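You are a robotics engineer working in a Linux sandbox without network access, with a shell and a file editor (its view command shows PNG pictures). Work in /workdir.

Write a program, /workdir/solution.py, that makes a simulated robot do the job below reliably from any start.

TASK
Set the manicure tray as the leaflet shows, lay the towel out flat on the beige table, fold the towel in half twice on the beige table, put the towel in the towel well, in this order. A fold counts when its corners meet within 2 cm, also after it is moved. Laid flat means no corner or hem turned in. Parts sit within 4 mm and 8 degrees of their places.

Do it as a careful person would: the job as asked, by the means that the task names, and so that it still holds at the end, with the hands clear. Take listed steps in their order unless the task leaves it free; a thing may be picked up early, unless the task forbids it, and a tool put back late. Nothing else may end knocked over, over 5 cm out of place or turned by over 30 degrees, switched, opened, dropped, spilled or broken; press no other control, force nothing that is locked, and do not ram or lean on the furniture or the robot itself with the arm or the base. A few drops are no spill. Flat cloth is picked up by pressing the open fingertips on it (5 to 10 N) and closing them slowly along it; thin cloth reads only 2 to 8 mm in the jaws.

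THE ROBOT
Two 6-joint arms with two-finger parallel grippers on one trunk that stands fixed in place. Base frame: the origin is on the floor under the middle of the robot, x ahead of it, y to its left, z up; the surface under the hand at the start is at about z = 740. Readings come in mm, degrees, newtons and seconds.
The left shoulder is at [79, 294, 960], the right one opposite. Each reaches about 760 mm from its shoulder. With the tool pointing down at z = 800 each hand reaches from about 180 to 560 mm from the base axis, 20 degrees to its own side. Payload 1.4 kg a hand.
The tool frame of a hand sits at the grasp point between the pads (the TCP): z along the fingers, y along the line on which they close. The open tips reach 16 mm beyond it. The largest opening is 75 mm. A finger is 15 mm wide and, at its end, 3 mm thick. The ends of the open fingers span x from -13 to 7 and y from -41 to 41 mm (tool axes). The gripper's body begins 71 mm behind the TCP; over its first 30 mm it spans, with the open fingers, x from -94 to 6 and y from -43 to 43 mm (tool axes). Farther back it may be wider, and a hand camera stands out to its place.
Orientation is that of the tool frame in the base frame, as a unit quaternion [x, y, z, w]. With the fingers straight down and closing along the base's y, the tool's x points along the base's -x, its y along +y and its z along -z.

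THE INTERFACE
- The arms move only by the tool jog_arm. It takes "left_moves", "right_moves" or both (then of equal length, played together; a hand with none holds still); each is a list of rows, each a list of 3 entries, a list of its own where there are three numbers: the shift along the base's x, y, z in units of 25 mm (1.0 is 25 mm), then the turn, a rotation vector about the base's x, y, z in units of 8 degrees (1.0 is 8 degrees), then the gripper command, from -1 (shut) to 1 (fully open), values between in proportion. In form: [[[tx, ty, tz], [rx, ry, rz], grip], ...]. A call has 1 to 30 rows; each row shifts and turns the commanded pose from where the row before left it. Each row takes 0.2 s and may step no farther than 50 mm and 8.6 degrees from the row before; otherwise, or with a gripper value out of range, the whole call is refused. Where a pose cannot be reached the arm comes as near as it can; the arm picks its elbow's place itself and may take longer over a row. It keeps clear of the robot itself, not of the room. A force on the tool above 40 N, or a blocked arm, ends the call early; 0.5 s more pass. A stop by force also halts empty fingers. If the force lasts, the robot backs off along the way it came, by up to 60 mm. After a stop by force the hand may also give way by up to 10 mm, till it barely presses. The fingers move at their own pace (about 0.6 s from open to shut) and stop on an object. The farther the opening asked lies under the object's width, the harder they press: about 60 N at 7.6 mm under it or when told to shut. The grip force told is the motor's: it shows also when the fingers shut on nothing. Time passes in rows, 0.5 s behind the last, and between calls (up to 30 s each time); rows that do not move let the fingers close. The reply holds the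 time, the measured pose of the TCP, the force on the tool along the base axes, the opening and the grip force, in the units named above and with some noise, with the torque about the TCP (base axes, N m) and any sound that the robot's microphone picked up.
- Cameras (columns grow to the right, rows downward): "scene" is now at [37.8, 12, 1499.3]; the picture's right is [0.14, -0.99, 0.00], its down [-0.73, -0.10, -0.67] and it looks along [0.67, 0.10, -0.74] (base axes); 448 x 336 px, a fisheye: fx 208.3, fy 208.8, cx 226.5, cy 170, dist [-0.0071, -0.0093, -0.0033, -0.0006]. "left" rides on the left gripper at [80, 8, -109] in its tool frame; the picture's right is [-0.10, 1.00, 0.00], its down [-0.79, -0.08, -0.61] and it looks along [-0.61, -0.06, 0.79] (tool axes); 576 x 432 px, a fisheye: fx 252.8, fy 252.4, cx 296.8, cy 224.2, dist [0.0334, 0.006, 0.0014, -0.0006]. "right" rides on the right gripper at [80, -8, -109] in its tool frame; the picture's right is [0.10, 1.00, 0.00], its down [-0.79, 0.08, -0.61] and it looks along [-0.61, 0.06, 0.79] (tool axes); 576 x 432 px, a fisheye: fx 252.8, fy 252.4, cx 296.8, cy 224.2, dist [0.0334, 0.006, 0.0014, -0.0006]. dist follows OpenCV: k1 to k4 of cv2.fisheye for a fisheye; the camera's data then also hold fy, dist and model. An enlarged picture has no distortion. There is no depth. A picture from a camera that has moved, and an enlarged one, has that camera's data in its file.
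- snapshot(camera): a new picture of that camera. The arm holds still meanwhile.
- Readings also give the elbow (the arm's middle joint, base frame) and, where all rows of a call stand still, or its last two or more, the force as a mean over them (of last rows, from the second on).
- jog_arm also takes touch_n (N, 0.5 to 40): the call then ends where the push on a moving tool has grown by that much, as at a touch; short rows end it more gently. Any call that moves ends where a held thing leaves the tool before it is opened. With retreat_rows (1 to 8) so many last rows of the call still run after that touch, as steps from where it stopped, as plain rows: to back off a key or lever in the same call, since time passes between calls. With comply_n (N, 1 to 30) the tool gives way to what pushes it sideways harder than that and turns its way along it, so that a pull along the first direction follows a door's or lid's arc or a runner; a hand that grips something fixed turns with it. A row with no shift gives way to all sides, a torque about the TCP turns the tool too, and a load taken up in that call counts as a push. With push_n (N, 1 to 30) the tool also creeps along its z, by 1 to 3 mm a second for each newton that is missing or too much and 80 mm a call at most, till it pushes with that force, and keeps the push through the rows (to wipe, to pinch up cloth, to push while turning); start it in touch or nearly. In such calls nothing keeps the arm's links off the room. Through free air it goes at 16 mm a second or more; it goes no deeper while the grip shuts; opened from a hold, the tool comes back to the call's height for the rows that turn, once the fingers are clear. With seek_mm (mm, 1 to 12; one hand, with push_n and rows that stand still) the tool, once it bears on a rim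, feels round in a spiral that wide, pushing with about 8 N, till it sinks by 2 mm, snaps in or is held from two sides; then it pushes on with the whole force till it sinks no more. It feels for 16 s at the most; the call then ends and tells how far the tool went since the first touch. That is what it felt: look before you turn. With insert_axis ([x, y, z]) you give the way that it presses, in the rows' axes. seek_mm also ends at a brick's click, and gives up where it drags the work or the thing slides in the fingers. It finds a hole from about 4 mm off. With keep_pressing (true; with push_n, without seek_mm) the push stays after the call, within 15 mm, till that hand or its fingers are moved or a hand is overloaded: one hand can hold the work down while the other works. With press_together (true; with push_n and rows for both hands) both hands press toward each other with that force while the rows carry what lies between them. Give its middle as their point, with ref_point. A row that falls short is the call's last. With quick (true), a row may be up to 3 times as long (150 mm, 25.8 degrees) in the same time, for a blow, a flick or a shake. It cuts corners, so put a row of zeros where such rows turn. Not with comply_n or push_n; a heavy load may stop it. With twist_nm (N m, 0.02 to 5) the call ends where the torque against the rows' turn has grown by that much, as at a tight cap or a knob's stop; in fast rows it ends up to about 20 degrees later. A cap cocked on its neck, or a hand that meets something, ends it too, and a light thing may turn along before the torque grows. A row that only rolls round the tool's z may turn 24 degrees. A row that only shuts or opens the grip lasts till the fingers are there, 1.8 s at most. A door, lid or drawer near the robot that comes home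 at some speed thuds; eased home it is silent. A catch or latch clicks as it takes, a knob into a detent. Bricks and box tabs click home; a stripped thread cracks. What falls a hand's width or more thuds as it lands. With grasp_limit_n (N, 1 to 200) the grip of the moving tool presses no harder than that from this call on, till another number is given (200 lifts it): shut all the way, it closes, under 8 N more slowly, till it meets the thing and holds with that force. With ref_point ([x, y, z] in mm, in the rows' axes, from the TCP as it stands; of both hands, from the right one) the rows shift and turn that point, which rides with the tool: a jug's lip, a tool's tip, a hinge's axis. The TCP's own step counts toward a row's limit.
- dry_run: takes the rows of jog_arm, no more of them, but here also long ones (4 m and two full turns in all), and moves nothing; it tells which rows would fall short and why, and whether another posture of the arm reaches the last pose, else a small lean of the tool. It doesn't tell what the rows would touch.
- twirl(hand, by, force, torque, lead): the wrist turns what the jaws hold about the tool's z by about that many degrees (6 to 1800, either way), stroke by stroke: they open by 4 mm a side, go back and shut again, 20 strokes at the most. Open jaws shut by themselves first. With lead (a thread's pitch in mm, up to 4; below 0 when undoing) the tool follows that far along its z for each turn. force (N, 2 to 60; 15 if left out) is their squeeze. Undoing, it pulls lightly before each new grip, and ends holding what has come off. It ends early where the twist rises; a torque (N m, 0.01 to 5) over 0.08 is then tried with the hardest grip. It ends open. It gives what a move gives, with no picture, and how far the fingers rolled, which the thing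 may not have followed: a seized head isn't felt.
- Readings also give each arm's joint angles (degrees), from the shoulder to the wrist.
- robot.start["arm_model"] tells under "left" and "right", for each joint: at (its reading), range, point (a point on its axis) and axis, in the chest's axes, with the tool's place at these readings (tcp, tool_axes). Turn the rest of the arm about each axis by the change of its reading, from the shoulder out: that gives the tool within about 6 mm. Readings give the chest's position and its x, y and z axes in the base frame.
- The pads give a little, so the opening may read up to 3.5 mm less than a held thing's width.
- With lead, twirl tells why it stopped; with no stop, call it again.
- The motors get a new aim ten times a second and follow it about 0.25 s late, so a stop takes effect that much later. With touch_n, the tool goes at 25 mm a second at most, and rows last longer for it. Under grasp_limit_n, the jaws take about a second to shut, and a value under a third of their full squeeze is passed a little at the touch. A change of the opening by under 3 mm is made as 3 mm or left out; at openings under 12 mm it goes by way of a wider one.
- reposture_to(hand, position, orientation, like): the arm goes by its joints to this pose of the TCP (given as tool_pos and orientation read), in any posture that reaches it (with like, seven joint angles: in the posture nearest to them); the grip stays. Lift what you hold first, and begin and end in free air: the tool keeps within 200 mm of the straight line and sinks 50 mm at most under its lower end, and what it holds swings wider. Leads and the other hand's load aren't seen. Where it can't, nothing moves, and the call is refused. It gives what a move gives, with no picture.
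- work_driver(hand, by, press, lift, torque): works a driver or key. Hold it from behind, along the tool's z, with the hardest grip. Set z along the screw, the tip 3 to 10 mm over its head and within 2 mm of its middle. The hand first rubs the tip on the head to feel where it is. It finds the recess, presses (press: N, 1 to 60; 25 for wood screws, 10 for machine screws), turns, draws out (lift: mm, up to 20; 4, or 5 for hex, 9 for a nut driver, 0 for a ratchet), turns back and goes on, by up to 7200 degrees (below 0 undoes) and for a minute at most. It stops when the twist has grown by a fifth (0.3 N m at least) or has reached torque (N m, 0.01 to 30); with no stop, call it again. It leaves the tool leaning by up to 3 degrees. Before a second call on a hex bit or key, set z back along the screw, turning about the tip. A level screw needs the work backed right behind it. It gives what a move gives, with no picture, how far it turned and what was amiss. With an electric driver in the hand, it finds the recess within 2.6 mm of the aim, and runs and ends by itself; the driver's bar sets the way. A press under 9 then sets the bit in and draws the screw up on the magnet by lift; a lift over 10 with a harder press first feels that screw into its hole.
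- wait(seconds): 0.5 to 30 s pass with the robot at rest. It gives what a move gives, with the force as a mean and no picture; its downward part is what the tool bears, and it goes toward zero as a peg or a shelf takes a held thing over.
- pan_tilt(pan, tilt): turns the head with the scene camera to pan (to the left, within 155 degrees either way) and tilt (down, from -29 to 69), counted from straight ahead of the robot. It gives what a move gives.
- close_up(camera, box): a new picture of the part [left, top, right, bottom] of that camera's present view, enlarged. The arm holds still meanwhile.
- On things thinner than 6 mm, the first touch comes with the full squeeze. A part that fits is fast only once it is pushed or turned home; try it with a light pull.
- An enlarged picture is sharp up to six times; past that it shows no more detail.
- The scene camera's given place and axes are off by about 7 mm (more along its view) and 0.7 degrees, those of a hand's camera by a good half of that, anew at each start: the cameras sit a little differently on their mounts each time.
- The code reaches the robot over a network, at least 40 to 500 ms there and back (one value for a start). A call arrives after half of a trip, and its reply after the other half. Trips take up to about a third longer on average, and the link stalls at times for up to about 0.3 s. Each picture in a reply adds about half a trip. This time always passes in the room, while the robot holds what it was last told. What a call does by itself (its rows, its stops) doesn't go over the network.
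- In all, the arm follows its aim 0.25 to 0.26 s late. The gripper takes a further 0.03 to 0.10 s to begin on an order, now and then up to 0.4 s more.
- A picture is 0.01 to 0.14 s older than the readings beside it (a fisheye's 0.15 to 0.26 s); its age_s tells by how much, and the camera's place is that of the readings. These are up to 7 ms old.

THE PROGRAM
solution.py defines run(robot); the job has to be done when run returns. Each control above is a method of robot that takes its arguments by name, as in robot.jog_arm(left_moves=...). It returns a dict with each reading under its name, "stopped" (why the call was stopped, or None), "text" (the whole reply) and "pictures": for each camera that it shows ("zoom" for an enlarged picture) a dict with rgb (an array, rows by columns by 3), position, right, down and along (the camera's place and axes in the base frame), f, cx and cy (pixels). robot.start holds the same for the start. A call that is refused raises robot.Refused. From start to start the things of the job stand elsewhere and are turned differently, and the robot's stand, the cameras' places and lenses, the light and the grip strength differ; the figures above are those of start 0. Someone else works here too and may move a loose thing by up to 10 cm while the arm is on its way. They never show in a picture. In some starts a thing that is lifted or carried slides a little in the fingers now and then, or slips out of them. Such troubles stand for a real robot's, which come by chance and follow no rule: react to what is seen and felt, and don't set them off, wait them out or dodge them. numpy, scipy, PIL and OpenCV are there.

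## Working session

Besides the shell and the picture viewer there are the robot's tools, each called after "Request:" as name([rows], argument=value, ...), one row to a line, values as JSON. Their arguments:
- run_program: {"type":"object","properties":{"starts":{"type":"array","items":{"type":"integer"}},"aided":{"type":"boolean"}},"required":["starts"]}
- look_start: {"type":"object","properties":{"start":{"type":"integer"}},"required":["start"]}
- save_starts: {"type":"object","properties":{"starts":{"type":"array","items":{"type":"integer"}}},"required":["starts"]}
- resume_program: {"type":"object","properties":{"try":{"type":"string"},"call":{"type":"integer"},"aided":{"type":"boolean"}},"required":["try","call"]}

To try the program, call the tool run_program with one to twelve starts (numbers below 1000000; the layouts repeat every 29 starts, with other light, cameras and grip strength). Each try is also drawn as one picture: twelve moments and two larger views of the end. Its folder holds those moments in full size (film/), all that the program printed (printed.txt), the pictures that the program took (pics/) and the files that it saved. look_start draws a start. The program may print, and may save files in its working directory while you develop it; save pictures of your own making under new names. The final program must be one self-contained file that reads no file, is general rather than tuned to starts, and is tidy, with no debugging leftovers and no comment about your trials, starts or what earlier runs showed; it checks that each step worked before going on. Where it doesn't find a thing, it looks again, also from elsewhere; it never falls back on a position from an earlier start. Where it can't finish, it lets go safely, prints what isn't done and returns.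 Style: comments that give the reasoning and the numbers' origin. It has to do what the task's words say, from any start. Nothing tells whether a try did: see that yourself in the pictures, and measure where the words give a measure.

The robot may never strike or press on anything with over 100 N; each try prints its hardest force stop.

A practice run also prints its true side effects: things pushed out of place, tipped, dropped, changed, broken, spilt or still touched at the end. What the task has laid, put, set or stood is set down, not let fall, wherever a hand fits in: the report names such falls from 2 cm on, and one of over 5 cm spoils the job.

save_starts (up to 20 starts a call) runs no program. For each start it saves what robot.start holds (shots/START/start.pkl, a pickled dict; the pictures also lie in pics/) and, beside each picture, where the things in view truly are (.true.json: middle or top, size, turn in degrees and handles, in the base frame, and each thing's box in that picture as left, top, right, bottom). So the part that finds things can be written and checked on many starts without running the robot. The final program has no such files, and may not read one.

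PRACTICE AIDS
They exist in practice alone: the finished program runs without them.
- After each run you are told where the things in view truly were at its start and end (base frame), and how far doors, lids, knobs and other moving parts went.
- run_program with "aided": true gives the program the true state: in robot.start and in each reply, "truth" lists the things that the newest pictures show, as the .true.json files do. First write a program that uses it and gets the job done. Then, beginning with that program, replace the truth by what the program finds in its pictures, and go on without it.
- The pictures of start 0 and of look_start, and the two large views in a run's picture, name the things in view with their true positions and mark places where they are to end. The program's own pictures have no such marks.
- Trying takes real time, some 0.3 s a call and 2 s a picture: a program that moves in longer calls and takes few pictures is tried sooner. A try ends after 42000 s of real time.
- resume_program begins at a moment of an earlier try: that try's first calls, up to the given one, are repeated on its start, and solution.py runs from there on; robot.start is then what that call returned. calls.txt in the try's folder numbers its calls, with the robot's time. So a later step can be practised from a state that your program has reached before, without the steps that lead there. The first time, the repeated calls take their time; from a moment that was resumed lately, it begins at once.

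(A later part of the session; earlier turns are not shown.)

```bash
cd /workdir; cat src/m_cloth.py; cat src/z_main.py; cat exp30.py; cat bf.sh b.sh sm.sh lg.sh
```

```text
CLOTH_Z = TABLE_Z + 4.0                         # the top of one layer
LAYER = 3.0                                     # one layer's thickness under a finger


class Pinch:
    """Where the hand stands as it closes on cloth.

    On a heap (no layers given) both fingers close on xy. At a hem the inner finger
    pins the layers at xy while the outer one sweeps along the table and pushes them up."""

    def __init__(self, xy, inward, yaw, pitch, opening, layers):
        self.xy, self.inward, self.opening, self.layers = np.array(xy[:2]), inward, opening, layers
        self.yaw, self.pitch, self.R, self.edge = yaw, pitch, tool_R(yaw, pitch), np.clip(0.6 * pitch - 3, -9, 6)
        self.hold = np.array([self.edge, 0.0, 13.0])        # where the cloth leaves the fingers (tool axes)
        self.cost = self.askew = 0.0

    def pose(self, width):
        # The hand leans so that both fingers bear, till the cloth has buckled up between them.
        width = max(width, 5.0 + 2 * LAYER * self.layers)
        turn = rot(np.cross(self.inward, UP) * math.asin(LAYER * self.layers / max(width, 0.6 * self.opening)))
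        middle = at(self.xy, TABLE_Z + LAYER * max(self.layers, 1)) - turn @ self.inward * width / 2 * (self.layers > 0)
        return middle - turn @ self.R @ [self.edge, 0, TIP], turn @ self.R

    def hover(self):
        p, R = self.pose(self.opening)
        return p + 45 * UP, R

    def turned(self, inward):
        """The tool's axes once the cloth is turned, lying level, to run along inward."""
        return rz(direction(inward) - direction(self.inward) + self.askew) @ self.R

    def closing(self, inward):
        return direction(self.turned(inward)[:, 1])


class Postures:
    """Ways for an arm to hold cloth at about one point, with their costs."""

    def __init__(self, points, axes, joints, gaps, cost=None, shapes=None):
        self.points, self.axes, self.joints, self.gaps, self.cost, self.shapes = points, axes, joints, gaps, cost, shapes


class Carriage:
    """The postures in which an arm can hold cloth along a way, and the best run through them."""

    PITCH, ROLL, SPIN = combinations([-20, -10, 0, 12, 25, 38, 50, 62, 75, 90], [-40, -25, -12, 0, 12, 25, 40], range(-108, 109, 18))
    # Where the hand has no room, the cloth may be held this far off the way.
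    DODGES = np.array([[0, 0, 0], [0, 15, 8], [0, -15, 0], [0, 0, 25], [-30, 10, 0], [0, 15, 45], [-60, 15, 10], [0, 0, 75]], float)

    LEANS = np.array([ry(a) @ rx(b) for a in (-30, -20, -10, 0, 10, 20, 30) for b in (-12, 0, 12)])

    def __init__(self, room, arm, pinch, points, inward, level):
        self.layers = [Postures(points[:1], arm.pose()[1][None], arm.joints()[None], room.gaps_to_things(arm, [arm.joints()], 10.0)[0])]
        hold, wanted = pinch.hold, pinch.R if inward is None else pinch.turned(inward)
        for k, point in enumerate(points[1:], 1):
            R = np.vstack([tool_R(arm.heading(point), self.PITCH, self.ROLL) @ rz(self.SPIN), wanted @ self.LEANS])
            # Jaws that end turned against the cloth, or that slant it, leave it twisted.
            late = (k / (len(points) - 1)) ** 4
            slant, turn = np.degrees(np.arccos(np.clip(R[:, 2] @ wanted[2], -1, 1))), wrap(direction(R[..., 1]) - direction(wanted[:, 1]))
            awkward = (0, late, 1)[level] * 0.025 * slant ** 2 + (inward is not None) * late * (0.02 * turn ** 2 + 0.5 * (level > 0) * np.abs(turn))
            found = []
            for dodge in self.DODGES:
                joints = arm.inverse(point + dodge - R @ hold, R)
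                # Only postures that the arm can get to from the last point are worth testing.
                some = (arm.margin(joints) > 3) & (spatial.distance.cdist(joints, self.layers[-1].joints, "chebyshev").min(1) < 45)
                if some.any():
                    gaps, (centres, radii) = room.gaps_to_things(arm, joints[some], 10.0)
                    cost = awkward[some] + strain(arm, joints[some]) + nearness(gaps) + (0.4 + 0.6 * late) * np.linalg.norm(dodge)
                    best = np.argsort(cost)[:400]
                    found.append((np.tile(point + dodge, (len(best), 1)), R[some][best], joints[some][best], gaps[best],
                                  cost[best], centres[:, best].swapaxes(0, 1)))
                    if cost.min() < 25 + 0.7 * np.linalg.norm(dodge):
                        break
            if not found:
                raise NoWay("the cloth cannot be carried so far")
            *columns, centres = map(np.concatenate, zip(*found))
            self.layers.append(Postures(*columns, (centres.swapaxes(0, 1), radii)))
        self.keys = self.shapes = None

    def choose(self, others=None, caution=0.0):
        """Picks tool axes that change little and keep clear of the other arm's shapes."""
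        best, backs = np.zeros(1), []
        for k, (last, layer) in enumerate(zip(self.layers, self.layers[1:])):
            turn = np.arccos(np.clip((layer.axes.reshape(-1, 9) @ last.axes.reshape(-1, 9).T - 1) / 2, -1, 1))
            # The camera, 150 mm from the cloth, must not swing farther than there is room at both ends.
            swing = np.clip(150 * turn - np.clip(layer.gaps[:, None], 8, None) - np.clip(last.gaps, 8, None), 0, None)
            total = (best + 0.008 * np.degrees(turn) ** 2 + 0.05 * swing ** 2
                     + 0.002 * spatial.distance.cdist(layer.joints, last.joints, "sqeuclidean"))
            best = total.min(1) + layer.cost + (nearness(gaps_between(layer.shapes, others[k]) - caution) if others else 0)
            backs.append(total.argmin(1))
        k, self.keys, self.shapes = best.argmin(), [], []
        for layer, back in zip(self.layers[:0:-1], backs[::-1]):
            self.keys.insert(0, (layer.points[k], layer.axes[k]))
            self.shapes.insert(0, (layer.shapes[0][:, k], layer.shapes[1]))
            k = back[k]
        self.keys.insert(0, (self.layers[0].points[0], self.layers[0].axes[0]))


class ClothHands:
    """Pinching, carrying and letting go of cloth with one hand or both."""

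    def __init__(self, rig):
        self.rig, self.room = rig, rig.room
        self.held = {}                          # the pinch of each arm that holds cloth
        self.ends = {}

    def pinches(self, arm, xy, inward, opening, layers=0, give=40, end=None, beside=()):
        """The ways to pinch at xy, closing within give degrees of inward, the best first.

        With end, (place, inward), the wrist must also have room to turn the cloth that way;
        beside are the shapes of the other arm where that is to come."""
        found = []
        for off, sense, pitch in zip(*combinations(range(-give, give + 1, 10), (-90, 90), (-30, -20, -10, 0, 10, 20, 30, 38, 44, 49))):
            way = rz(off) @ at(inward, 0)
            pinch = Pinch(xy, way, direction(way) + sense, pitch, opening, layers)
            pinch.askew, pinch.cost = off, 16 * (off / max(give, 1)) ** 2 + 0.012 * pitch ** 2 * (1.5 if pitch < 0 else 1)
            if end:
                pinch.cost += min(0.1 * max(abs(wrap(pinch.closing(end[1]) - 90 - arm.heading(end[0]))) - 95, 0) ** 2, 120)
            found.append(pinch)
        costs = np.array([pinch.cost for pinch in found])
        for width, poses in ((opening, [p.hover() for p in found]), (opening, [p.pose(opening) for p in found]),
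                             (10.0, [p.pose(10.0) for p in found])):
            joints = arm.inverse(*map(np.array, zip(*poses)))
            costs[arm.margin(joints) < 2] = np.inf
            some = costs < 300
            if some.any():
                gaps, shapes = self.room.gaps_to_things(arm, joints[some], width)
                for other in [self.room.other_arm(arm), *beside]:
                    gaps = np.minimum(gaps, gaps_between(shapes, other))
                costs[some] += (nearness(gaps) + strain(arm, joints[some])) / 3
        for pinch, cost in zip(found, costs):
            pinch.cost = cost
        return [found[k] for k in np.argsort(costs) if costs[k] < 300]

    def take(self, arm, xy, inward, opening, layers=0, give=40, end=None, beside=(), check=None):
        """Pinches the cloth; jaws that stay empty try again, wider and deeper.

        A heap looks longer than it is by its height's shadow, so there they try nearer to the head."""
        for more in (0.0, 7.0, 14.0):
            ways = self.pinches(arm, xy + more * (inward if layers else -3 * unit(xy)), inward, min(opening + more, 75.0), layers, give, end, beside)
            for pinch in ways[:2] + ways[3::4][:4]:
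                try:
                    down = [arm.inverse(*pinch.pose(mm)) for mm in (pinch.opening, 10.0)]
                    self.room.travel(arm, arm.inverse(*pinch.hover()), pinch.opening, then=down)
                    break
                except NoWay:
                    continue
            else:
                raise Trouble("the %s hand cannot get at the cloth" % arm.hand)
            if check and not more:
                check()
            self.held[arm] = pinch
            width = self.pinch(arm, pinch)
            if EMPTY + 0.5 < width < 12 + 2 * layers:
                return pinch
            self.let_go({arm: np.zeros(2)}, width + 30)
            if width > 12:
                # From a thick bunch the towel would stand out sideways and sweep over the tray.
                raise Trouble("the %s hand took a whole bunch" % arm.hand)
        raise Trouble("the %s hand got no cloth" % arm.hand)

    def pinch(self, arm, pinch):
        """Presses the open tips on the cloth and closes them slowly; returns what the jaws read."""
        p, R = pinch.pose(pinch.opening)
        arm.through([(p + 12 * UP, R)], step=12.0)
        arm.settle(p + 12 * UP, R, mm=1.5, tries=2)
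        way = arm.commands(arm.solve(line([arm.pose(), (p, R)], 4.0)))
        push = arm.pressing([0, 0, -max(6.0, 3.5 + pinch.layers)])
        widths = list(np.arange(pinch.opening - 4, 4, -4.0)) + [0.0] * 3
        closing = arm.commands(arm.solve([pinch.pose(mm) for mm in widths]), arm.inverse(p, R))
        try:
            drive({arm: (way + [way[-1] + push * k for k in (0.5, 1, 1)] + [q + push for q in closing],
                         [grip_for(mm) for mm in [pinch.opening] * (3 + len(way)) + widths])}, grasp_limit_n=200)
        except Trouble:
            if arm.opening >= EMPTY:
                raise
        return arm.opening

    def holding(self, arm):
        p, R = arm.pose()
        return p + R @ self.held[arm].hold

    def plan_carry(self, ways, spacing, step, inward, level):
        """True joint angles for each row, {arm: joints}, that take the cloth along its ways."""
        points = {arm: np.vstack([self.holding(arm), way]) for arm, way in ways.items()}
        length = np.max([np.linalg.norm(np.diff(p, axis=0), axis=1) for p in points.values()], 0)
        marks = np.concatenate([[0.0]] + [k + np.linspace(0, 1, int(mm / spacing) + 2)[1:] for k, mm in enumerate(length)])
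        runs = {arm: Carriage(self.room, arm, self.held[arm], np.array([np.interp(marks, np.arange(len(p)), c) for c in p.T]).T,
                              inward and inward[arm], level) for arm, p in points.items()}
        first, second = list(runs.values())[0], list(runs.values())[-1]
        if first is second:
            first.choose([self.room.other_arm(*ways)] * len(marks), self.room.caution)
        else:
            # Each arm in turn makes the best of where the other has chosen to be.
            second.choose()
            for one, other in ((first, second), (second, first)) * 2:
                one.choose(other.shapes, self.room.caution)
        keys = {arm: run.keys for arm, run in runs.items()}
        rows = np.max([[max(mm / step, deg / 6.0, 0.5) for mm, deg in map(pose_gap, way[:-1], way[1:])] for way in keys.values()], 0)
        ends = np.r_[0, np.cumsum(rows)]
        # Speed rises over the first three rows and falls over the last three, so that the cloth swings little.
        count = int(ends[-1]) + 4
        speed = np.minimum(1, np.minimum(np.arange(count) + 1, count - np.arange(count)) / 4)
        times = np.interp(np.cumsum(speed) / speed.sum() * ends[-1], ends, np.arange(len(ends)))
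        poses = {arm: [between(way[k], way[k + 1], t - k) for t in times for k in [min(int(t), len(way) - 2)]] for arm, way in keys.items()}
        return {arm: arm.solve([(p - R @ self.held[arm].hold, R) for p, R in way]) for arm, way in poses.items()}

    def carry(self, ways, step=20.0, inward=None, level=0, still=2, exact=False):
        """Takes the held cloth through points, {arm: points}, the hands in step with each other.

        With inward, {arm: direction}, the hands turn the cloth so; with level 1 it ends level, with 2 it stays so.
        With exact, nothing moves unless they can end within 18 mm and 15 degrees of what is asked."""
        for caution, spacing in ((0.0, 65.0), (10.0, 40.0), (24.0, 28.0)):
            with self.room.careful(caution):
                joints = self.plan_carry(ways, spacing, step, inward, level)
            gaps = [self.room.gaps_to_things(arm, [arm.joints()] + way, 10.0)[0] for arm, way in joints.items()]
            if all(g.min() > min(g[0], 6.0) - 5 for g in gaps) and allowed(joints):
                break
        else:
            raise NoWay("no clear way to carry the cloth")
        for arm, way in joints.items() if exact else ():
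            (p, R), pinch = arm.forward(way[-1]), self.held[arm]
            if np.linalg.norm(p + R @ pinch.hold - ways[arm][-1]) > 18 or abs(wrap(direction(R[:, 1]) - pinch.closing(inward[arm]))) > 15:
                raise NoWay("the hand cannot bring the cloth there")
        commands = {arm: arm.commands(way) for arm, way in joints.items()}
        self.ends = {arm: arm.forward(way[-1]) for arm, way in joints.items()}
        drive({arm: (way + way[-1:] * still, [arm.grip] * (len(way) + still)) for arm, way in commands.items()})
        if min(arm.opening for arm in ways) < EMPTY:
            raise Trouble("the cloth slipped out")

    def settle(self):
        """Makes up for what the hands have fallen short of the end of their last way."""
        for arm, pose in self.ends.items():
            arm.settle(*pose, mm=1.5, tries=2)

    def let_go(self, ways, opening=50.0, wipe=0.0):
        """Opens with the inner finger at rest, then wipes the hem outward and rises; {arm: outward}."""
        plans = {}
        for arm, outward in ways.items():
            p, R = arm.pose()
            out = at(outward, 0)
            spread = (opening - arm.opening) / 2 * abs(R[:, 1] @ out)
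            offsets = [out * spread * t for t in (0.2, 0.5, 0.8, 1, 1)] + [out * (spread + wipe * t) + 8 * UP for t in (0, 0.33, 0.66, 1)]
            offsets += [offsets[-1] + mm * UP for mm in (10, 25, 45)]
            joints = [arm.joints()]
            least = min(self.room.gaps(arm, joints, opening)[0] - 1, 12.0)
            for d in offsets:
                # Where a thing or a joint's limit is in the way, the hand only rises.
                here = arm.forward(joints[-1])[0]
                for q in (arm.inverse(p + d, R), arm.inverse(at(here, p[2] + d[2]), R), joints[-1]):
                    if arm.margin(q) > 0 and self.room.gaps(arm, [q], opening)[0] > least:
                        break
                joints.append(q)
            widths = arm.opening + (opening - arm.opening) * np.minimum(1, np.arange(1, len(joints)) / 3.5)
            plans[arm] = arm.commands(joints[1:]), [grip_for(mm) for mm in widths]
            self.held.pop(arm, None)
        drive(plans)


def run(robot):
    rig, undone = Rig(robot), ["setting the tray", "laying the towel flat, folding it and putting it in the well"]
    try:
        rig.calibrate()
        setting = Setting(rig)
        setting.set_all()
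        if setting.held:
            raise Trouble("a part cannot be set down anywhere")
        setting.make_room()
        setting.stand_file_up()
        try:
            Folding(setting).finish()
            undone.pop()
        except Trouble as trouble:
            print("Stopped:", trouble)
        # The work beside the tray may have shaken it, so the parts are looked at once more.
        upright = setting.stand_file_up()
        rig.rest_both()
        setting.check_set()
        undone[:1] = ["standing the %s in its hole" % name for name in ORDER if not setting.is_set(name) or (name == "file" and not upright)]
    except (Trouble, robot.Refused) as trouble:
        print("Stopped:", trouble)
    with contextlib.suppress(Trouble, robot.Refused):
        rig.rest_both()
    print("Not done: %s." % "; ".join(undone) if undone else "Done.")
def run(robot):
    # the real run(), with logging
    robot=Counted(robot); G=globals(); box={}
    cal=Rig.calibrate; si=Setting.__init__; fi=Folding.__init__; ft=Folding.choose_site
    def calibrate(rig): cal(rig); tell_stops(rig); print('calibrated t %d'%robot.t)
    def s_init(S,rig): si(S,rig); record(robot,S,False); box['S']=S
    def f_init(F,S):
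        report(robot,S); fi(F,S); T=F.towel; spy(robot,T,False); watch(robot,T); capped(T,CAP); box['T']=T
    def site(F):
        r=ft(F); T=F.towel; print('site',T.site.origin,'%.0f'%direction(T.site.ahead),'fold',r[0],r[1].origin,'%.0f'%direction(r[1].ahead),F.rig.front,F.rig.side); return r
    Rig.calibrate=calibrate; Setting.__init__=s_init; Folding.__init__=f_init; Folding.choose_site=site
    try: main(robot)
    except SystemError: print('CAP')
    except Exception:
        import traceback; print('EXC',traceback.format_exc()[-900:])
    if 'S' in box: report(robot,box['S'])
CAP=14
#!/bin/bash
# full job with logging
cd /workdir; (sed 's/^def run(/def main(/' src/z_main.py; cat ${1:-exp30.py}) > /tmp/full.py; ./b.sh /tmp/full.py $2
#!/bin/bash
cd /workdir; python - > /tmp/cals.py <<'E'
import glob,pickle,numpy as np
L=lambda x: x.tolist() if isinstance(x,np.ndarray) else [L(y) for y in x] if isinstance(x,(list,tuple)) else x
d={f.split('start')[1].split('/')[0]:L(pickle.load(open(f,'rb'))) for f in sorted(glob.glob('runs/*/cal.pkl'))}
print('CALS=%r'%list(d.values()))
E
cat /tmp/cals.py tools/devcloth.py $1 > /tmp/e.py; python tools/build.py /tmp/e.py $2
#!/bin/bash
# one-line summaries of a batch
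cd /workdir; b=${1:-$(ls runs | tail -1 | cut -c1-3)}; date
for d in $(ls -d runs/${b}_* | sort -t t -k3 -n); do s=${d#*start}; echo "== $s (L$((s%29))): $(grep -E ' call [0-9]+ t [0-9]+ \[\[' $d/log.txt | awk '{printf "%s ", $1}')"
grep -E 'PARTS|^Tray|STOP |EXC|CAP|^Towel|^Stopped|^Done|^Not done|DONE|TROUBLE' $d/log.txt | cut -c1-110 | tr '\n' '|'; echo
python3 - $d <<'P'
import sys,re
L=open(sys.argv[1]+'/log.txt').read().split('\n'); o=[]
for a,b in zip(L,L[1:]):
    if b.startswith('   GAPS'):
        g=sorted(map(float,re.search(r'\[(.*?)\]',b).group(1).split())); o.append('%s %d'%(a.split()[0][:6],g[1] if a.startswith('first') else g[-1]))
print('   gaps',*o)
P
done
#!/bin/bash
# lg.sh [grep -v pattern] [starts]: short logs of the latest batch
cd /workdir; n=$(ls runs | tail -1 | cut -c1-3); date; X=${1:-'^ pinch'}; shift; for d in $(if [ $# = 0 ]; then ls -d runs/${n}_*; else for s in $@; do echo runs/${n}_start$s; done; fi); do echo "== $d"; grep -v '^DBG' $d/log.txt | sed -E 's/ \[\[.*\]\] open/ open/; s/ sides \[[^]]*\]//; s/, /,/g; s/ call [0-9]+//' | grep -Ev "$X" | cut -c1-${W:-200}; grep -A30 Traceback $d/printed.txt | tail -4; done
```

```bash
cd /workdir; cat tools/devcloth.py; cat exp26.py; ls; ls tools
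```

```text
def show(robot,rig,tag,zoom=True):
    rig.overview(); t=robot.truth['towel']; c=np.array(t['own_corners'])
    if zoom:
        m=np.array(t['centre'],float); rig.close_view(m+np.array([[-200,-200,0],[200,200,0],[-200,200,0],[200,-200,0]]))
    print(tag,'call',robot.n,'t',robot.t,c.astype(int).tolist(),'open',t['lies_open'],'top',t['top_z'],'sides',np.linalg.norm(c-np.roll(c,-1,0),axis=1).astype(int))
    return np.array([mine(rig,robot,p) for p in c])
def mine(rig,robot,p):
    t=robot.truth['manicure tray']; return rz(rig.tray[2]-t['yaw'])@(np.array(p,float)-[t['centre'][0],t['centre'][1],0])+[rig.tray[0],rig.tray[1],0]
def P(*a): return np.array(a,float)
def pinch(a,xy,R,opening=38,force=5,z=757):
    g=np.r_[xy[:2],z+40]; g0=opening/37.5-1
    a.through([(g+[0,0,50],R),(g,R)],grip=g0); a.settle(g,R,mm=2,tries=2)
    a.through([(np.r_[g[:2],z],R)],step=8,still=1)
    base=a.q+a.lag; d=a.pressing([0,0,-force])
    a._send([base+d*.5,base+d,base+d]+[base+d]*10,[g0]*3+list(np.linspace(g0,-1,8))+[-1,-1]); print('pinch',a.pose()[0],a.force,a.opening)
def load_cal(robot):
    rig=Rig(robot)
    for l,r,fix,head,tray in CALS:
        if np.linalg.norm(np.r_[l,r]-np.r_[robot.start['left_tool_pos'],robot.start['right_tool_pos']])<3:
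            for a,f in zip(rig.arms.values(),fix): a.set_fix(np.array(f))
            rig.head_fix=tuple(np.array(h) for h in head); robot.pan_tilt(pan=0,tilt=60)
            rig.rest_both()
            rig.overview(); rig.set_tray(np.array(tray)); rig.find_table(); return rig
    rig.calibrate(); checkpoint(robot,'cal',rig)
    pickle.dump((robot.start['left_tool_pos'],robot.start['right_tool_pos'],[a.fix for a in rig.arms.values()],rig.head_fix,rig.tray),open('cal.pkl','wb'))
    return rig
_n=[0]
def seen(robot,T,tag,o=None):
    o=o or T.look(); t=robot.truth['towel']; c=np.array([mine(T.rig,robot,p) for p in t['own_corners']])
    print(tag,'call',robot.n,'t',int(robot.t),c.astype(int).tolist(),'open',t['lies_open'],'top',t['top_z'],'sides',np.linalg.norm(c-np.roll(c,-1,0),axis=1).astype(int),'area',int(o.area/100),'rect',o.rectangle()[2].round())
    D=spatial.distance.pdist(c[:,:2])
    if 'fold' in tag or 'well' in tag: n=o.rectangle()[1]; print('   GAPS',D.round(),((c-c[c[:,2].argmin()])[:,:2]@np.c_[n,left_of(n)]).round().astype(int).tolist(),c[:,2].astype(int))
    im=T.plan.rgb.copy(); px=lambda p: tuple(T.plan.to_px(p).round().astype(int).tolist())
    for t in o.tips(): cv2.line(im,px(t.xy-4*t.inward),px(t.xy-16*t.inward),(0,255,0) if t.crisp else (255,255,0),2)
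    for k,p in enumerate(c): cv2.circle(im,px(p),3+3*k,(255,0,0),1)
    im=np.ascontiguousarray(im.transpose(1,0,2)[::-1,::-1]); im=cv2.resize(im,None,fx=.7,fy=.7,interpolation=cv2.INTER_AREA); cv2.putText(im,tag,(3,14),0,.5,(255,255,255),1)
    _n[0]+=1; cv2.imwrite('t%02d.png'%_n[0],im[...,::-1]); pickle.dump((T.plan.rgb,T.plan.low,o.points,c),open('t%02d.pkl'%_n[0],'wb'))
    return o,c
def corners(robot,rig): return np.array([mine(rig,robot,p) for p in robot.truth['towel']['own_corners']])
def rescue(T,e):
    print(' TROUBLE',e)
    for a in (T.left,T.right):
        p,R=a.pose()
        if p[2]<1150:
            a.jaws(40)
            try: a.through([(p+40*UP,R)])
            except Trouble: pass
def true_solids(rig,robot):
    for n,t in robot.truth.items():
        if n in ('manicure tray','towel','beige table','towel well') or 'centre' not in t: continue
        c=mine(rig,robot,t['centre']); s=np.array(t['size'])/2
        if t.get('tilt',0)>5: s[:]=s.max()
        rig.room.solids[n]=Solid(c,rz(t['yaw']),s)
    R,p=tray_pose(rig.tray)
    for n,h in dict(lotion=99,cleanser=84,block=85,file=110,cup=42,jar=44,pot=36,pusher=112).items():
        x,y,r,_=HOLES[n]; rig.room.solids['set '+n]=Solid(p+R@[x,y,6+h/2],R,[r+2,r+2,h/2],True)
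def film(rig,tag):
    v=rig.overview(); im=cv2.resize(v.rgb[90:336,60:300],None,fx=1.5,fy=1.5,interpolation=cv2.INTER_CUBIC); cv2.putText(im,tag,(3,14),0,.5,(255,255,255),1)
    _n[0]+=1; cv2.imwrite('t%02d.png'%_n[0],im[...,::-1])
def fences(a,b): m=at((a[:2]+b[:2])/2,0); return (m,unit(at(a[:2]-b[:2],0))),(m,unit(at(b[:2]-a[:2],0)))
def handpic(a,tag,size=60):
    v=a.look(); p,R=a.pose(); z=a.look_closely(v,p+R[:,2]*14+np.array([[size,0,0],[-size,0,0],[0,size,0],[0,-size,0]]),0)
    im=cv2.resize(z.rgb,(380,380),interpolation=cv2.INTER_AREA); cv2.putText(im,tag,(3,14),0,.5,(255,255,255),1)
    _n[0]+=1; cv2.imwrite('t%02d.png'%_n[0],im[...,::-1])

def spy(robot,T,pics=True):
    look=T.look; H=T.hands; pinch=H.pinch; k=[0]
    def look2(*a):
        o=look(*a); seen(robot,T,str(getattr(T,'last',None)),o); k[0]+=1; checkpoint(robot,'%d'%robot.n,T.rig); return o
    def pinch2(a,p,*args):
        w=pinch(a,p,*args); print(' pinch',a.hand,p.xy,'L',p.layers,'op',p.opening,'cost %.0f yaw %.0f tilt %.0f'%(p.cost,direction(p.R[:,1])-90,math.degrees(math.acos(min(1,-p.R[2,2])))),'->',w)
        if pics and p.layers: handpic(a,'%s L%d %.1f'%(a.hand,p.layers,w))
        return w
    T.look=look2; H.pinch=pinch2
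def blockers(rig,arm,q,op=50,lim=45):
    C,r=arm_shapes(arm,[q],op); c=C[0,0]; out={n:(round((s.distance(c)-r).min()),int((s.distance(c)-r).argmin())) for n,s in list(rig.room.solids.items())+[('body%d'%k,b) for k,b in enumerate(rig.room.body)] if (s.distance(c)-r).min()<lim}
    g=gaps_between((C,r),rig.room.other_arm(arm))[0]
    if g<lim: out['arm']=round(g)
    return out
def tell_stops(rig):
    global drive
    d=drive
    def drive(plans,**k):
        try: d(plans,**k)
        except Trouble as e:
            print('  STOP',str(e)[:150],[(a.hand,a.joints().round().tolist(),blockers(rig,a,a.joints(),a.opening)) for a in rig.arms.values()]); raise
def watch(robot,T):
    H=T.hands; let_go=H.let_go; carry=H.carry; last={}
    def carry2(ways,*a,**k):
        carry(ways,*a,**k)
        inward=a[1] if len(a)>1 else None
        for arm,w in ways.items():
            R=arm.pose()[1]; W=H.held[arm].turned(inward[arm]) if inward else R
            last[arm]='%s miss %s slant %.0f yaw %.0f'%(arm.hand[0],(H.holding(arm)-w[-1]).round().astype(int).tolist(),math.degrees(math.acos(min(1,R[2]@W[2]))),wrap(direction(R[:,1])-direction(W[:,1])))
    def let2(ways,*a,**k):
        if getattr(T,'last','') in ('first_fold','second_fold','put_in_well','lay_flat'):
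            T.rig.overview(); print('  let',[last.get(x) for x in ways],[H.holding(x)[:2].round().astype(int).tolist() for x in ways],corners(robot,T.rig).round().astype(int).tolist())
        let_go(ways,*a,**k)
    H.carry=carry2; H.let_go=let2
def capped(T,N):
    look=T.look; n=[0]
    def f(*a):
        o=look(*a); n[0]+=1
        if n[0]>=N and not a: raise SystemError('cap')
        return o
    T.look=f
def slide(T,xy,vec,force,top=7,opening=40):
    a=T.left; R=tool_R(wrap(direction(vec),180),0); p=at(xy,TABLE_Z+TIP+top)
    T.rig.room.travel(a,a.inverse(p+45*UP,R),opening); a.through([(p+12*UP,R)],step=12); a.settle(p+12*UP,R,mm=1.5,tries=2)
    way=a.commands(a.solve(line([a.pose(),(p,R)],4.0))); push=a.pressing([0,0,-force])
    drive({a:(way+[way[-1]+push*k for k in (.5,1,1)],[a.grip]*(len(way)+3))}); p0=a.pose()[0]; f0=a.force; aim=np.zeros(2); log=[]
    for _ in range(4):
        miss=vec-(a.pose()[0]-p0)[:2]
        if np.linalg.norm(miss)<1.5: break
        way=a.commands(a.solve(line([(p+at(aim,0),R),(p+at(aim+miss,0),R)],3.0)),a.inverse(p+at(aim,0),R)); aim=aim+miss
        drive({a:([q+push for q in way+way[-1:]*2],[a.grip]*(len(way)+2))}); log.append((a.pose()[0]-p0).round(1).tolist())
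    here=a.pose()[0]; a.through([(here+10*UP,R),(here+45*UP,R)],step=5)
    print(' slide',xy,vec,force,'z %.1f'%(p0[2]-TABLE_Z-TIP),f0,log)
NAMES=dict(cleanser='cleanser bottle',lotion='hand lotion bottle',file='salon file',block='shine block',jar='cuticle cream jar',cup='soaking cup',pusher='cuticle pusher',pot='dappen pot')
def pack(s): return dict(view=s.view.__dict__,table=s.table,doubt=s.doubt,fingers=s.fingers and (s.fingers[0].__dict__,s.fingers[1].astype(np.uint8)))
def pose_of(t): return t and (t.p,t.R,t.quality)
def record(robot,S,keep=True):
    F=S.finder; rig=S.rig; n=[0]; cur={}
    def dump(tag,**d):
        n[0]+=1
        if keep: pickle.dump(dict(d,solids={k:v.__dict__ for k,v in rig.room.solids.items()},tray=rig.tray,front=rig.front,side=rig.side,truth=dict(robot.truth)),open('r%03d_%s.pkl'%(n[0],tag),'wb'))
    def wrap_(o,name,f):
        g=getattr(o,name); setattr(o,name,lambda *a,**k: f(g,*a,**k))
    def vs(name,p):
        t=robot.truth[NAMES[name]]; return '%s tilt %.0f/%d q %.2f'%((p.middle-mine(rig,robot,t['centre'])).round().astype(int).tolist(),p.tilt,t['tilt'],p.quality) if p else None
    def search(g,name,sights,low,high):
        p=g(name,sights,low,high)
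        if cur.get('sights') is not sights: cur['sights']=sights; dump('survey',sights=[pack(s) for s in sights],low=low,high=high)
        t=robot.truth[NAMES[name]]
        if n[0]>1 or not p or p.quality<.4 or abs(p.tilt-t['tilt'])>5 or np.linalg.norm(p.middle-mine(rig,robot,t['centre']))>9: print(' found',name,vs(name,p))
        return p
    wrap_(F,'search',search)
    def closer(g,*a): cur['close']=g(*a); return cur['close']
    wrap_(F,'closer',closer)
    def look_again(g,arm,name,s):
        before=F.parts[name]; p=None
        try: p=g(arm,name,s); return p
        finally:
            dump('pick_'+name,sight=pack(cur['close']),guess=pose_of(before),found=pose_of(p),tool=arm.pose())
            print('  look',p and '%s tilt %.0f q %.2f'%(p.middle-before.middle,p.tilt,p.quality))
    wrap_(S,'look_again',look_again)
    def pick(g,name,m):
        cur['name']=name; z=m.part.R.T@m.pose[1]
        print(name,'t %d call %d'%(robot.t,robot.n),m.arm.hand,'cost %.0f lean %.0f width %.0f/%.0f'%(m.cost,math.degrees(math.atan2(-z[2,0],-z[2,2])),m.width,m.opening),'STOP%d'%m.goal.tilt if np.linalg.norm(m.goal.p-S.hole(name).p)>1 else ''); return g(name,m)
    wrap_(S,'pick',pick)
    for a in rig.arms.values():
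        def jaws(g,o,*x,**k):
            w=g(o,*x,**k)
            if o==0 and 'name' in cur and k.get('grasp_limit_n',0)<30: print('  grip',w)
            return w
        wrap_(a,'jaws',jaws)
    def see_held(g,arm):
        before=S.held; s=g(arm); h=S.held; dump('held_'+cur['name'],sight=pack(cur['close']),guess=pose_of(before),found=pose_of(h),tool=arm.pose(),opening=arm.opening,filled=S.filled()); turn=np.degrees(rotvec(h.R@before.R.T))
        if h is before or np.linalg.norm(h.p-before.p)>2.5 or np.linalg.norm(turn)>3: print('  held op %.1f'%arm.opening,'foot',h.p-before.p,'turn',turn,'SAME' if h is before else '')
        return s
    wrap_(S,'see_held',see_held)
    def see_tray(g,sight,name):
        fit=fit_tray(sight.view,rig.tray,S.filled()+[name],near=True); R,p=sight.view.R@fit.R,sight.view.p+sight.view.R@fit.t; d=S.hole(name,(R,p)).p-S.hole(name).p
        if fit.count<100 or fit.share<.55 or np.linalg.norm(d)>3: print('  tray n %d share %.2f'%(fit.count,fit.share),d)
        return g(sight,name)
    wrap_(S,'see_tray',see_tray)
    def lower(g,arm,p,R):
        ok=g(arm,p,R); print('  lower','P'*ok[1],arm.pose()[0]-p); return ok
    wrap_(S,'lower',lower)
    def footed(g,part,sights):
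        p=g(part,sights); name=[n for n in SHAPES if SHAPES[n] is part.shape][0]
        if name=='file' or p.quality<.3:
            dump('set_'+name,sight=pack(sights[0]),guess=pose_of(part),found=pose_of(p)); t=robot.truth[NAMES[name]]
            print('   true',name,(mine(rig,robot,t['centre'])-S.hole(name).middle).round(1),t['tilt'])
        return p
    wrap_(F,'footed',footed)
def report(robot,S):
    S.rig.rest_both(); S.rig.overview(); S.rig.close_view(S.rig.tray_corners(),12); out=[]
    for n in ORDER:
        t=robot.truth[NAMES[n]]; d=mine(S.rig,robot,t['centre'])-S.hole(n).middle
        if np.linalg.norm(d)>3.5 or t['tilt']>5: out.append((n,d.round().tolist(),t['tilt']))
    print('PARTS t %d'%robot.t,'OK' if not out else out)
def fake_set(rig,robot):
    S=Setting(rig); true_solids(rig,robot); S.finder.find_board()
    for k in [k for k in rig.room.solids if k.startswith('set ') or k=='manicure board']: del rig.room.solids[k]
    for n in ORDER: S.finder.note(n,S.hole(n))
    return S
def run(robot):
    robot=Counted(robot); rig=load_cal(robot); tell_stops(rig); S=fake_set(rig,robot)
    try:
        S.make_room(); F=Folding(S); T=F.towel; F.follow_tray(); spy(robot,T,False); watch(robot,T)
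        print('site',T.site.origin,'%.0f'%direction(T.site.ahead),'fold',F.side,F.site.origin,'%.0f'%direction(F.site.ahead),rig.front,rig.side); capped(T,10)
        F.finish(); print('DONE')
    except (Trouble,SystemError) as e: print('TROUBLE',e)
    except Exception:
        import traceback; print('EXC',traceback.format_exc()[-700:])
b.sh
bf.sh
e.sh
exp1.py
exp10.py
exp11.py
exp12.py
exp13.py
exp14.py
exp15.py
exp16.py
exp17.py
exp18.py
exp19.py
exp2.py
exp20.py
exp21.py
exp22.py
exp23.py
exp24.py
exp25.py
exp26.py
exp27.py
exp28.py
exp3.py
exp30.py
exp4.py
exp5.py
exp6.py
exp7.py
exp8.py
exp9.py
last.sh
lg.sh
lib21.py
pics
runs
s.sh
shots
sm.sh
solution.py
src
st.sh
start0
tools
v
build.py
ck.py
common.py
dev.py
devcloth.py
dumps.py
holds.py
kin0.py
ls.py
mock.py
mont.py
plan_test.py
replay.py
rows.py
t1.py
t10.py
t11.py
t12.py
t13.py
t14.py
t2.py
t3.py
t4.py
t5.py
t6.py
t7.py
t8.py
t9.py
```

```bash
cd /workdir; for s in 88 95 97 104 105 107 109 110 111; do echo "== $s"; grep -E -A1 '^(site|lay_flat|first_fold|second_fold|put_in)|^  let' runs/059_start$s/log.txt | grep -v '^--' | grep -v '^ pinch' | sed -E 's/ sides \[[^]]*\]//; s/, /,/g; s/ call [0-9]+//' | cut -c1-220; done
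```

```text
== 88
site [250. 104.] 0 fold 1 [290. 104.] 0 204.0 477.0
None t 780 [[569,254,744],[481,207,743],[315,157,749],[514,266,763]] open 0.25 top 808.0 area 229 rect [284. 123.]
  let ['r miss [2,2,-2] slant 10 yaw 1','l miss [3,-3,-3] slant 9 yaw 0'] [[292,121],[295,351]] [[295,364,778],[294,112,773],[592,98,748],[596,354,743]]
lay_flat t 938 [[260,359,746],[259,107,743],[592,98,748],[596,355,743]] open 1.0 top 749.0 area 876 rect [343. 260.]
  let ['r miss [5,4,5] slant 2 yaw 0','l miss [2,-1,-3] slant 0 yaw -0'] [[341,111],[355,344]] [[357,354,774],[341,102,775],[296,114,743],[331,370,743]]
first_fold t 1022 [[324,357,752],[300,107,750],[294,114,743],[331,370,743]] open 0.52 top 760.0 area 446 rect [173. 273.]
   GAPS [251. 244.  15.   9. 264. 258.] [[1,244],[7,-6],[0,0],[6,258]] [752 750 743 743]
  let ['l miss [1,-1,3] slant 1 yaw 0'] [[370,151]] [[297,154,802],[298,115,750],[294,123,743],[351,190,766]]
second_fold t 1061 [[295,110,759],[295,115,748],[293,123,743],[299,123,766]] open 0.28 top 776.0 area 236 rect [183. 142.]
   GAPS [ 5. 13. 14.  8.  9.  6.] [[3,-13],[3,-8],[0,0],[6,1]] [759 748 743 766]
  let ['l miss [-1,2,1] slant 0 yaw -2'] [[315,-78]] [[379,-97,818],[375,-103,798],[364,-106,778],[366,-77,836]]
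put_in_well t 1108 [[384,-132,762],[382,-130,754],[370,-131,749],[368,-134,769]] open 0.27 top 777.0 area 229 rect [142. 170.]
   GAPS [ 3. 14. 16. 12. 15.  4.] [[14,0],[12,2],[0,0],[-2,-3]] [762 754 749 769]
== 95
site [250.  64.] 0 fold -1 [290.  88.] 0 204.0 426.0
None t 649 [[577,144,746],[486,105,742],[307,89,752],[532,157,777]] open 0.26 top 803.0 area 235 rect [284. 118.]
  let ['r miss [1,1,-3] slant 10 yaw 0','l miss [-3,-5,-1] slant 19 yaw -1'] [[293,80],[293,311]] [[295,318,776],[292,66,777],[588,65,743],[590,322,743]]
lay_flat t 808 [[257,327,744],[251,76,743],[587,63,743],[589,321,743]] open 1.0 top 749.0 area 866 rect [341. 263.]
  let ['r miss [4,3,4] slant 11 yaw -0','l miss [-2,-1,-3] slant 20 yaw -0'] [[358,116],[363,346]] [[364,360,776],[357,105,777],[326,95,743],[318,351,743]]
first_fold t 902 [[316,357,754],[312,108,743],[326,94,743],[317,350,743]] open 0.5 top 762.0 area 461 rect [178. 274.]
   GAPS [249. 263.   7.  20. 242. 256.] [[4,249],[0,0],[14,-14],[5,242]] [754 743 743 743]
  let ['l miss [1,1,1] slant 0 yaw -0'] [[381,299]] [[314,352,753],[325,289,811],[353,287,805],[317,345,743]]
second_fold t 941 [[312,351,748],[317,348,767],[335,343,764],[316,344,743]] open 0.27 top 781.0 area 238 rect [187. 137.]
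   GAPS [ 6. 24.  8. 19.  4. 19.] [[-4,7],[1,4],[19,-1],[0,0]] [748 767 764 743]
  let ['l miss [1,10,-1] slant 10 yaw -0'] [[375,-124]] [[328,-153,798],[333,-147,804],[326,-111,814],[341,-156,781]]
put_in_well t 988 [[324,-195,754],[327,-193,760],[331,-176,767],[333,-191,749]] open 0.27 top 786.0 area 221 rect [139. 170.]
   GAPS [ 4. 20. 10. 17.  6. 15.] [[-10,-2],[-6,-1],[0,15],[0,0]] [754 760 767 749]
== 97
site [250.  88.] 0 fold -1 [290.  96.] 0 190.0 442.0
None t 827 [[561,271,746],[475,219,742],[306,175,751],[516,299,748]] open 0.32 top 802.0 area 284 rect [283. 143.]
  let ['r miss [3,4,2] slant 11 yaw 0','l miss [2,-3,-2] slant 10 yaw 0'] [[293,103],[292,334]] [[289,346,774],[292,92,776],[585,89,743],[590,344,743]]
lay_flat t 985 [[253,347,743],[250,94,743],[585,89,743],[589,343,743]] open 1.0 top 748.0 area 869 rect [340. 260.]
  let ['r miss [3,2,3] slant 11 yaw 0','l miss [1,-1,-3] slant 12 yaw 0'] [[339,123],[335,357]] [[329,372,777],[339,116,774],[307,102,744],[297,357,743]]
first_fold t 1076 [[302,368,752],[298,118,747],[306,101,743],[297,356,743]] open 0.52 top 761.0 area 455 rect [174. 277.]
   GAPS [250. 267.  13.  19. 238. 255.] [[-3,267],[-9,17],[0,0],[-8,255]] [752 747 743 743]
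  let ['l miss [0,1,1] slant 0 yaw 0'] [[370,309]] [[302,364,752],[297,323,806],[320,271,786],[296,352,743]]
second_fold t 1116 [[297,363,749],[292,353,759],[302,350,765],[295,351,743]] open 0.27 top 776.0 area 228 rect [177. 136.]
   GAPS [12. 14. 12. 10.  4.  7.] [[3,12],[-3,2],[7,-1],[0,0]] [749 759 765 743]
  let ['l miss [0,11,-2] slant 10 yaw -0'] [[363,-138]] [[311,-180,789],[326,-171,794],[311,-117,824],[336,-176,773]]
put_in_well t 1167 [[309,-204,753],[325,-214,761],[329,-203,770],[325,-203,749]] open 0.27 top 780.0 area 228 rect [141. 178.]
   GAPS [19. 20. 16. 12. 11.  4.] [[-15,4],[-3,-11],[4,-1],[0,0]] [753 761 770 749]
== 104
site [290. 160.] -5 fold -1 [290. 192.] 0 258.0 520.0
None t 623 [[532,260,744],[448,207,743],[294,128,759],[507,220,810]] open 0.22 top 814.0 area 189 rect [278. 108.]
  let ['r miss [3,1,-2] slant 1 yaw 0','l miss [1,-4,-3] slant 1 yaw 0'] [[332,173],[354,404]] [[348,420,775],[332,162,777],[604,124,744],[635,380,743]]
lay_flat t 773 [[302,420,743],[274,167,744],[604,124,744],[634,380,743]] open 1.0 top 749.0 area 873 rect [341. 261.]
  let ['r miss [0,4,4] slant 11 yaw 0','l miss [-6,-3,-5] slant 16 yaw -1'] [[330,216],[321,446]] [[310,464,778],[331,207,777],[298,193,743],[280,450,743]]
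first_fold t 853 [[273,457,748],[283,209,743],[298,192,743],[279,449,743]] open 0.51 top 761.0 area 462 rect [177. 275.]
   GAPS [248. 266.  10.  23. 240. 258.] [[1,248],[0,0],[14,-18],[6,240]] [748 743 743 743]
  let ['l miss [0,-1,1] slant 0 yaw 0'] [[348,400]] [[272,451,747],[278,415,809],[301,372,786],[279,443,743]]
second_fold t 887 [[270,450,749],[282,445,760],[300,439,764],[278,442,743]] open 0.28 top 781.0 area 244 rect [191. 138.]
   GAPS [13. 32. 11. 19.  5. 22.] [[-7,9],[4,3],[22,-4],[0,0]] [749 760 764 743]
  let ['l miss [-1,3,2] slant 0 yaw -1'] [[383,-37]] [[323,-51,801],[337,-18,830],[351,1,816],[337,-56,782]]
put_in_well t 932 [[305,-83,755],[315,-78,766],[325,-62,769],[315,-82,749]] open 0.28 top 779.0 area 229 rect [139. 177.]
   GAPS [11. 29. 10. 19.  4. 22.] [[-10,-3],[-1,4],[6,22],[0,0]] [755 766 769 749]
== 105
site [260.  64.] 0 fold -1 [290.  96.] 0 226.0 422.0
None t 716 [[572,180,745],[480,136,743],[311,107,747],[519,198,755]] open 0.26 top 809.0 area 233 rect [285. 124.]
  let ['r miss [5,3,-1] slant 20 yaw 0','l miss [3,-3,-1] slant 19 yaw 0'] [[303,80],[304,311]] [[301,320,780],[301,68,771],[602,65,743],[602,323,746]]
lay_flat t 873 [[264,319,745],[266,66,743],[601,64,743],[601,322,746]] open 1.0 top 749.0 area 877 rect [343. 260.]
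  let ['r miss [3,1,3] slant 11 yaw -0','l miss [-2,-1,-2] slant 23 yaw 3'] [[335,117],[329,350]] [[326,363,781],[334,109,774],[321,96,743],[311,353,743]]
first_fold t 957 [[290,362,754],[294,111,744],[321,96,743],[310,353,743]] open 0.47 top 762.0 area 424 rect [162. 278.]
   GAPS [251. 268.  22.  31. 242. 257.] [[-25,267],[-27,16],[0,0],[-5,257]] [754 744 743 743]
  let ['l miss [0,0,0] slant 1 yaw -0'] [[361,304]] [[289,354,752],[297,315,826],[304,260,809],[308,346,743]]
second_fold t 991 [[289,353,752],[287,353,773],[296,325,802],[308,346,743]] open 0.25 top 802.0 area 231 rect [173. 151.]
   GAPS [ 2. 29. 20. 29. 22. 24.] [[-19,7],[-21,7],[-12,-21],[0,0]] [752 773 802 743]
  let ['l miss [-3,13,-8] slant 13 yaw -3'] [[368,-109]] [[317,-134,772],[315,-114,810],[333,-83,836],[343,-143,772]]
put_in_well t 1039 [[298,-137,760],[299,-150,773],[328,-150,814],[324,-149,748]] open 0.25 top 814.0 area 205 rect [144. 161.]
   GAPS [13. 34. 29. 29. 24.  5.] [[-28,6],[-23,-6],[5,0],[0,0]] [760 773 814 748]
== 107
site [250.  64.] 0 fold 1 [290.  64.] 0 182.0 470.0
None t 750 [[493,270,743],[389,262,742],[228,282,750],[451,322,747]] open 0.31 top 807.0 area 256 rect [270. 143.]
  let ['r miss [1,1,-3] slant 10 yaw -0','l miss [1,-4,-1] slant 9 yaw 0'] [[292,80],[292,311]] [[290,326,775],[292,71,774],[587,69,753],[590,323,752]]
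lay_flat t 903 [[256,325,743],[255,72,743],[586,68,753],[590,322,752]] open 1.0 top 753.0 area 876 rect [342. 260.]
  let ['r miss [5,4,-2] slant 1 yaw 0','l miss [-1,-1,-2] slant 0 yaw -0'] [[344,68],[334,300]] [[331,313,773],[345,58,776],[307,67,743],[304,324,743]]
first_fold t 991 [[301,309,752],[305,56,749],[305,66,743],[305,323,743]] open 0.53 top 763.0 area 448 rect [173. 272.]
   GAPS [253. 243.  15.  10. 267. 257.] [[-5,243],[0,-10],[0,0],[0,257]] [752 749 743 743]
  let ['l miss [-1,1,1] slant 0 yaw 0'] [[370,110]] [[298,109,814],[305,64,749],[305,74,743],[330,149,778]]
second_fold t 1028 [[295,65,759],[301,63,748],[303,73,743],[305,74,766]] open 0.27 top 778.0 area 229 rect [179. 139.]
   GAPS [ 6. 11. 13. 10. 12.  2.] [[-8,-8],[-2,-10],[0,0],[2,1]] [759 748 743 766]
  let ['l miss [-3,4,1] slant 9 yaw -2'] [[327,-112]] [[384,-132,817],[389,-136,801],[381,-133,782],[368,-110,842]]
put_in_well t 1071 [[396,-169,760],[401,-163,753],[388,-165,749],[383,-169,772]] open 0.28 top 777.0 area 228 rect [139. 173.]
   GAPS [ 8.  9. 13. 13. 19.  6.] [[8,-4],[13,2],[0,0],[-5,-4]] [760 753 749 772]
== 109
site [250. 176.] 0 fold -1 [290. 184.] 0 210.0 534.0
None t 610 [[507,372,745],[415,331,743],[245,307,753],[460,390,750]] open 0.26 top 809.0 area 232 rect [279. 125.]
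  let ['r miss [2,0,-2] slant 1 yaw 1','l miss [2,-3,-2] slant 9 yaw -0'] [[293,192],[292,424]] [[290,437,777],[291,182,779],[565,166,743],[586,420,743]]
lay_flat t 766 [[250,440,744],[236,188,744],[564,166,743],[585,419,743]] open 1.0 top 751.0 area 873 rect [340. 263.]
  let ['r miss [5,2,5] slant 10 yaw -5','l miss [1,-3,-3] slant 10 yaw -1'] [[344,202],[332,436]] [[325,455,778],[343,204,776],[312,182,743],[296,435,744]]
first_fold t 844 [[299,452,751],[298,203,743],[312,181,743],[295,435,743]] open 0.53 top 761.0 area 460 rect [176. 283.]
   GAPS [249. 271.  17.  26. 232. 254.] [[5,249],[0,0],[14,-22],[1,232]] [751 743 743 743]
  let ['l miss [2,1,0] slant 1 yaw -0'] [[367,391]] [[298,446,751],[299,409,805],[323,366,783],[294,428,743]]
second_fold t 881 [[294,445,748],[297,439,762],[316,437,766],[293,427,743]] open 0.27 top 772.0 area 237 rect [186. 138.]
   GAPS [ 7. 23. 18. 19. 13. 25.] [[1,18],[4,12],[23,11],[0,0]] [748 762 766 743]
  let ['l miss [-1,1,2] slant 1 yaw -2'] [[389,-59]] [[345,-100,799],[336,-58,824],[336,-45,809],[368,-96,782]]
put_in_well t 926 [[346,-127,754],[350,-123,767],[347,-105,771],[362,-126,749]] open 0.27 top 780.0 area 223 rect [137. 171.]
   GAPS [ 6. 22. 16. 18. 12. 26.] [[-16,3],[-11,6],[-9,24],[0,0]] [754 767 771 749]
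== 110
site [260.  48.] 0 fold 1 [290.  40.] 0 206.0 422.0
None t 900 [[538,223,744],[468,152,743],[314,67,748],[488,225,750]] open 0.3 top 807.0 area 270 rect [281. 138.]
  let ['r miss [5,6,0] slant 11 yaw 0','l miss [3,-2,-2] slant 10 yaw 0'] [[304,66],[303,295]] [[302,306,778],[303,55,772],[594,44,743],[604,302,748]]
lay_flat t 1066 [[268,304,745],[264,50,743],[594,44,743],[604,301,748]] open 1.0 top 749.0 area 868 rect [341. 261.]
  let ['r miss [3,2,-3] slant 1 yaw -0','l miss [3,-3,-3] slant 1 yaw -1'] [[361,39],[349,269]] [[349,273,774],[355,23,777],[314,35,743],[316,293,743]]
first_fold t 1155 [[310,270,748],[319,20,749],[314,35,743],[316,292,743]] open 0.51 top 760.0 area 451 rect [176. 274.]
   GAPS [250. 235.  23.  16. 272. 257.] [[-4,235],[6,-15],[0,0],[2,257]] [748 749 743 743]
  let ['l miss [0,0,1] slant 0 yaw 0'] [[383,75]] [[312,63,796],[319,27,749],[313,42,743],[326,66,801]]
second_fold t 1190 [[313,37,757],[317,27,747],[313,42,743],[310,53,764]] open 0.28 top 781.0 area 238 rect [177. 147.]
   GAPS [11.  5. 16. 16. 27. 11.] [[0,-5],[4,-15],[0,0],[-3,11]] [757 747 743 764]
  let ['l miss [-1,18,6] slant 31 yaw -4'] [[502,-121]] [[538,-123,845],[551,-137,838],[554,-136,815],[503,-102,856]]
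put_in_well t 1240 [[577,-185,763],[588,-185,752],[569,-192,749],[551,-193,769]] open 0.27 top 781.0 area 235 rect [149. 173.]
   GAPS [11. 11. 27. 20. 38. 18.] [[8,7],[19,8],[0,0],[-18,-2]] [763 752 749 769]
== 111
site [250. 152.] 0 fold 1 [290. 152.] 0 196.0 532.0
None t 573 [[510,270,744],[407,266,743],[247,288,753],[473,301,758]] open 0.29 top 802.0 area 238 rect [269. 130.]
  let ['r miss [2,3,-2] slant 1 yaw -0','l miss [2,-4,-2] slant 9 yaw -0'] [[292,168],[292,399]] [[288,414,775],[294,160,779],[589,153,743],[591,407,743]]
lay_flat t 727 [[256,415,744],[250,161,743],[587,152,743],[590,406,743]] open 1.0 top 749.0 area 870 rect [342. 262.]
  let ['r miss [3,4,4] slant 2 yaw -0','l miss [-2,-3,-2] slant 1 yaw -1'] [[359,150],[346,380]] [[335,397,768],[358,141,778],[323,148,743],[316,404,745]]
first_fold t 805 [[305,391,748],[319,138,748],[322,148,743],[315,403,745]] open 0.52 top 760.0 area 452 rect [176. 270.]
   GAPS [253. 244.  16.  10. 265. 256.] [[-5,244],[-4,-9],[0,0],[5,256]] [748 748 743 745]
  let ['l miss [1,-1,1] slant 0 yaw 0'] [[388,195]] [[322,180,815],[317,145,748],[321,154,743],[344,225,794]]
second_fold t 840 [[323,141,759],[315,144,747],[320,154,743],[331,152,763]] open 0.28 top 782.0 area 235 rect [190. 137.]
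   GAPS [ 9. 13. 14. 11. 18. 11.] [[2,-13],[-6,-9],[0,0],[11,-2]] [759 747 743 763]
  let ['l miss [0,2,2] slant 0 yaw -2'] [[348,-37]] [[409,-59,818],[410,-65,800],[400,-67,780],[403,-42,826]]
put_in_well t 879 [[417,-92,763],[418,-92,753],[405,-91,749],[404,-89,767]] open 0.27 top 778.0 area 229 rect [139. 171.]
   GAPS [ 1. 12. 13. 13. 14.  2.] [[12,-1],[13,0],[0,0],[-1,2]] [763 753 749 767]
```

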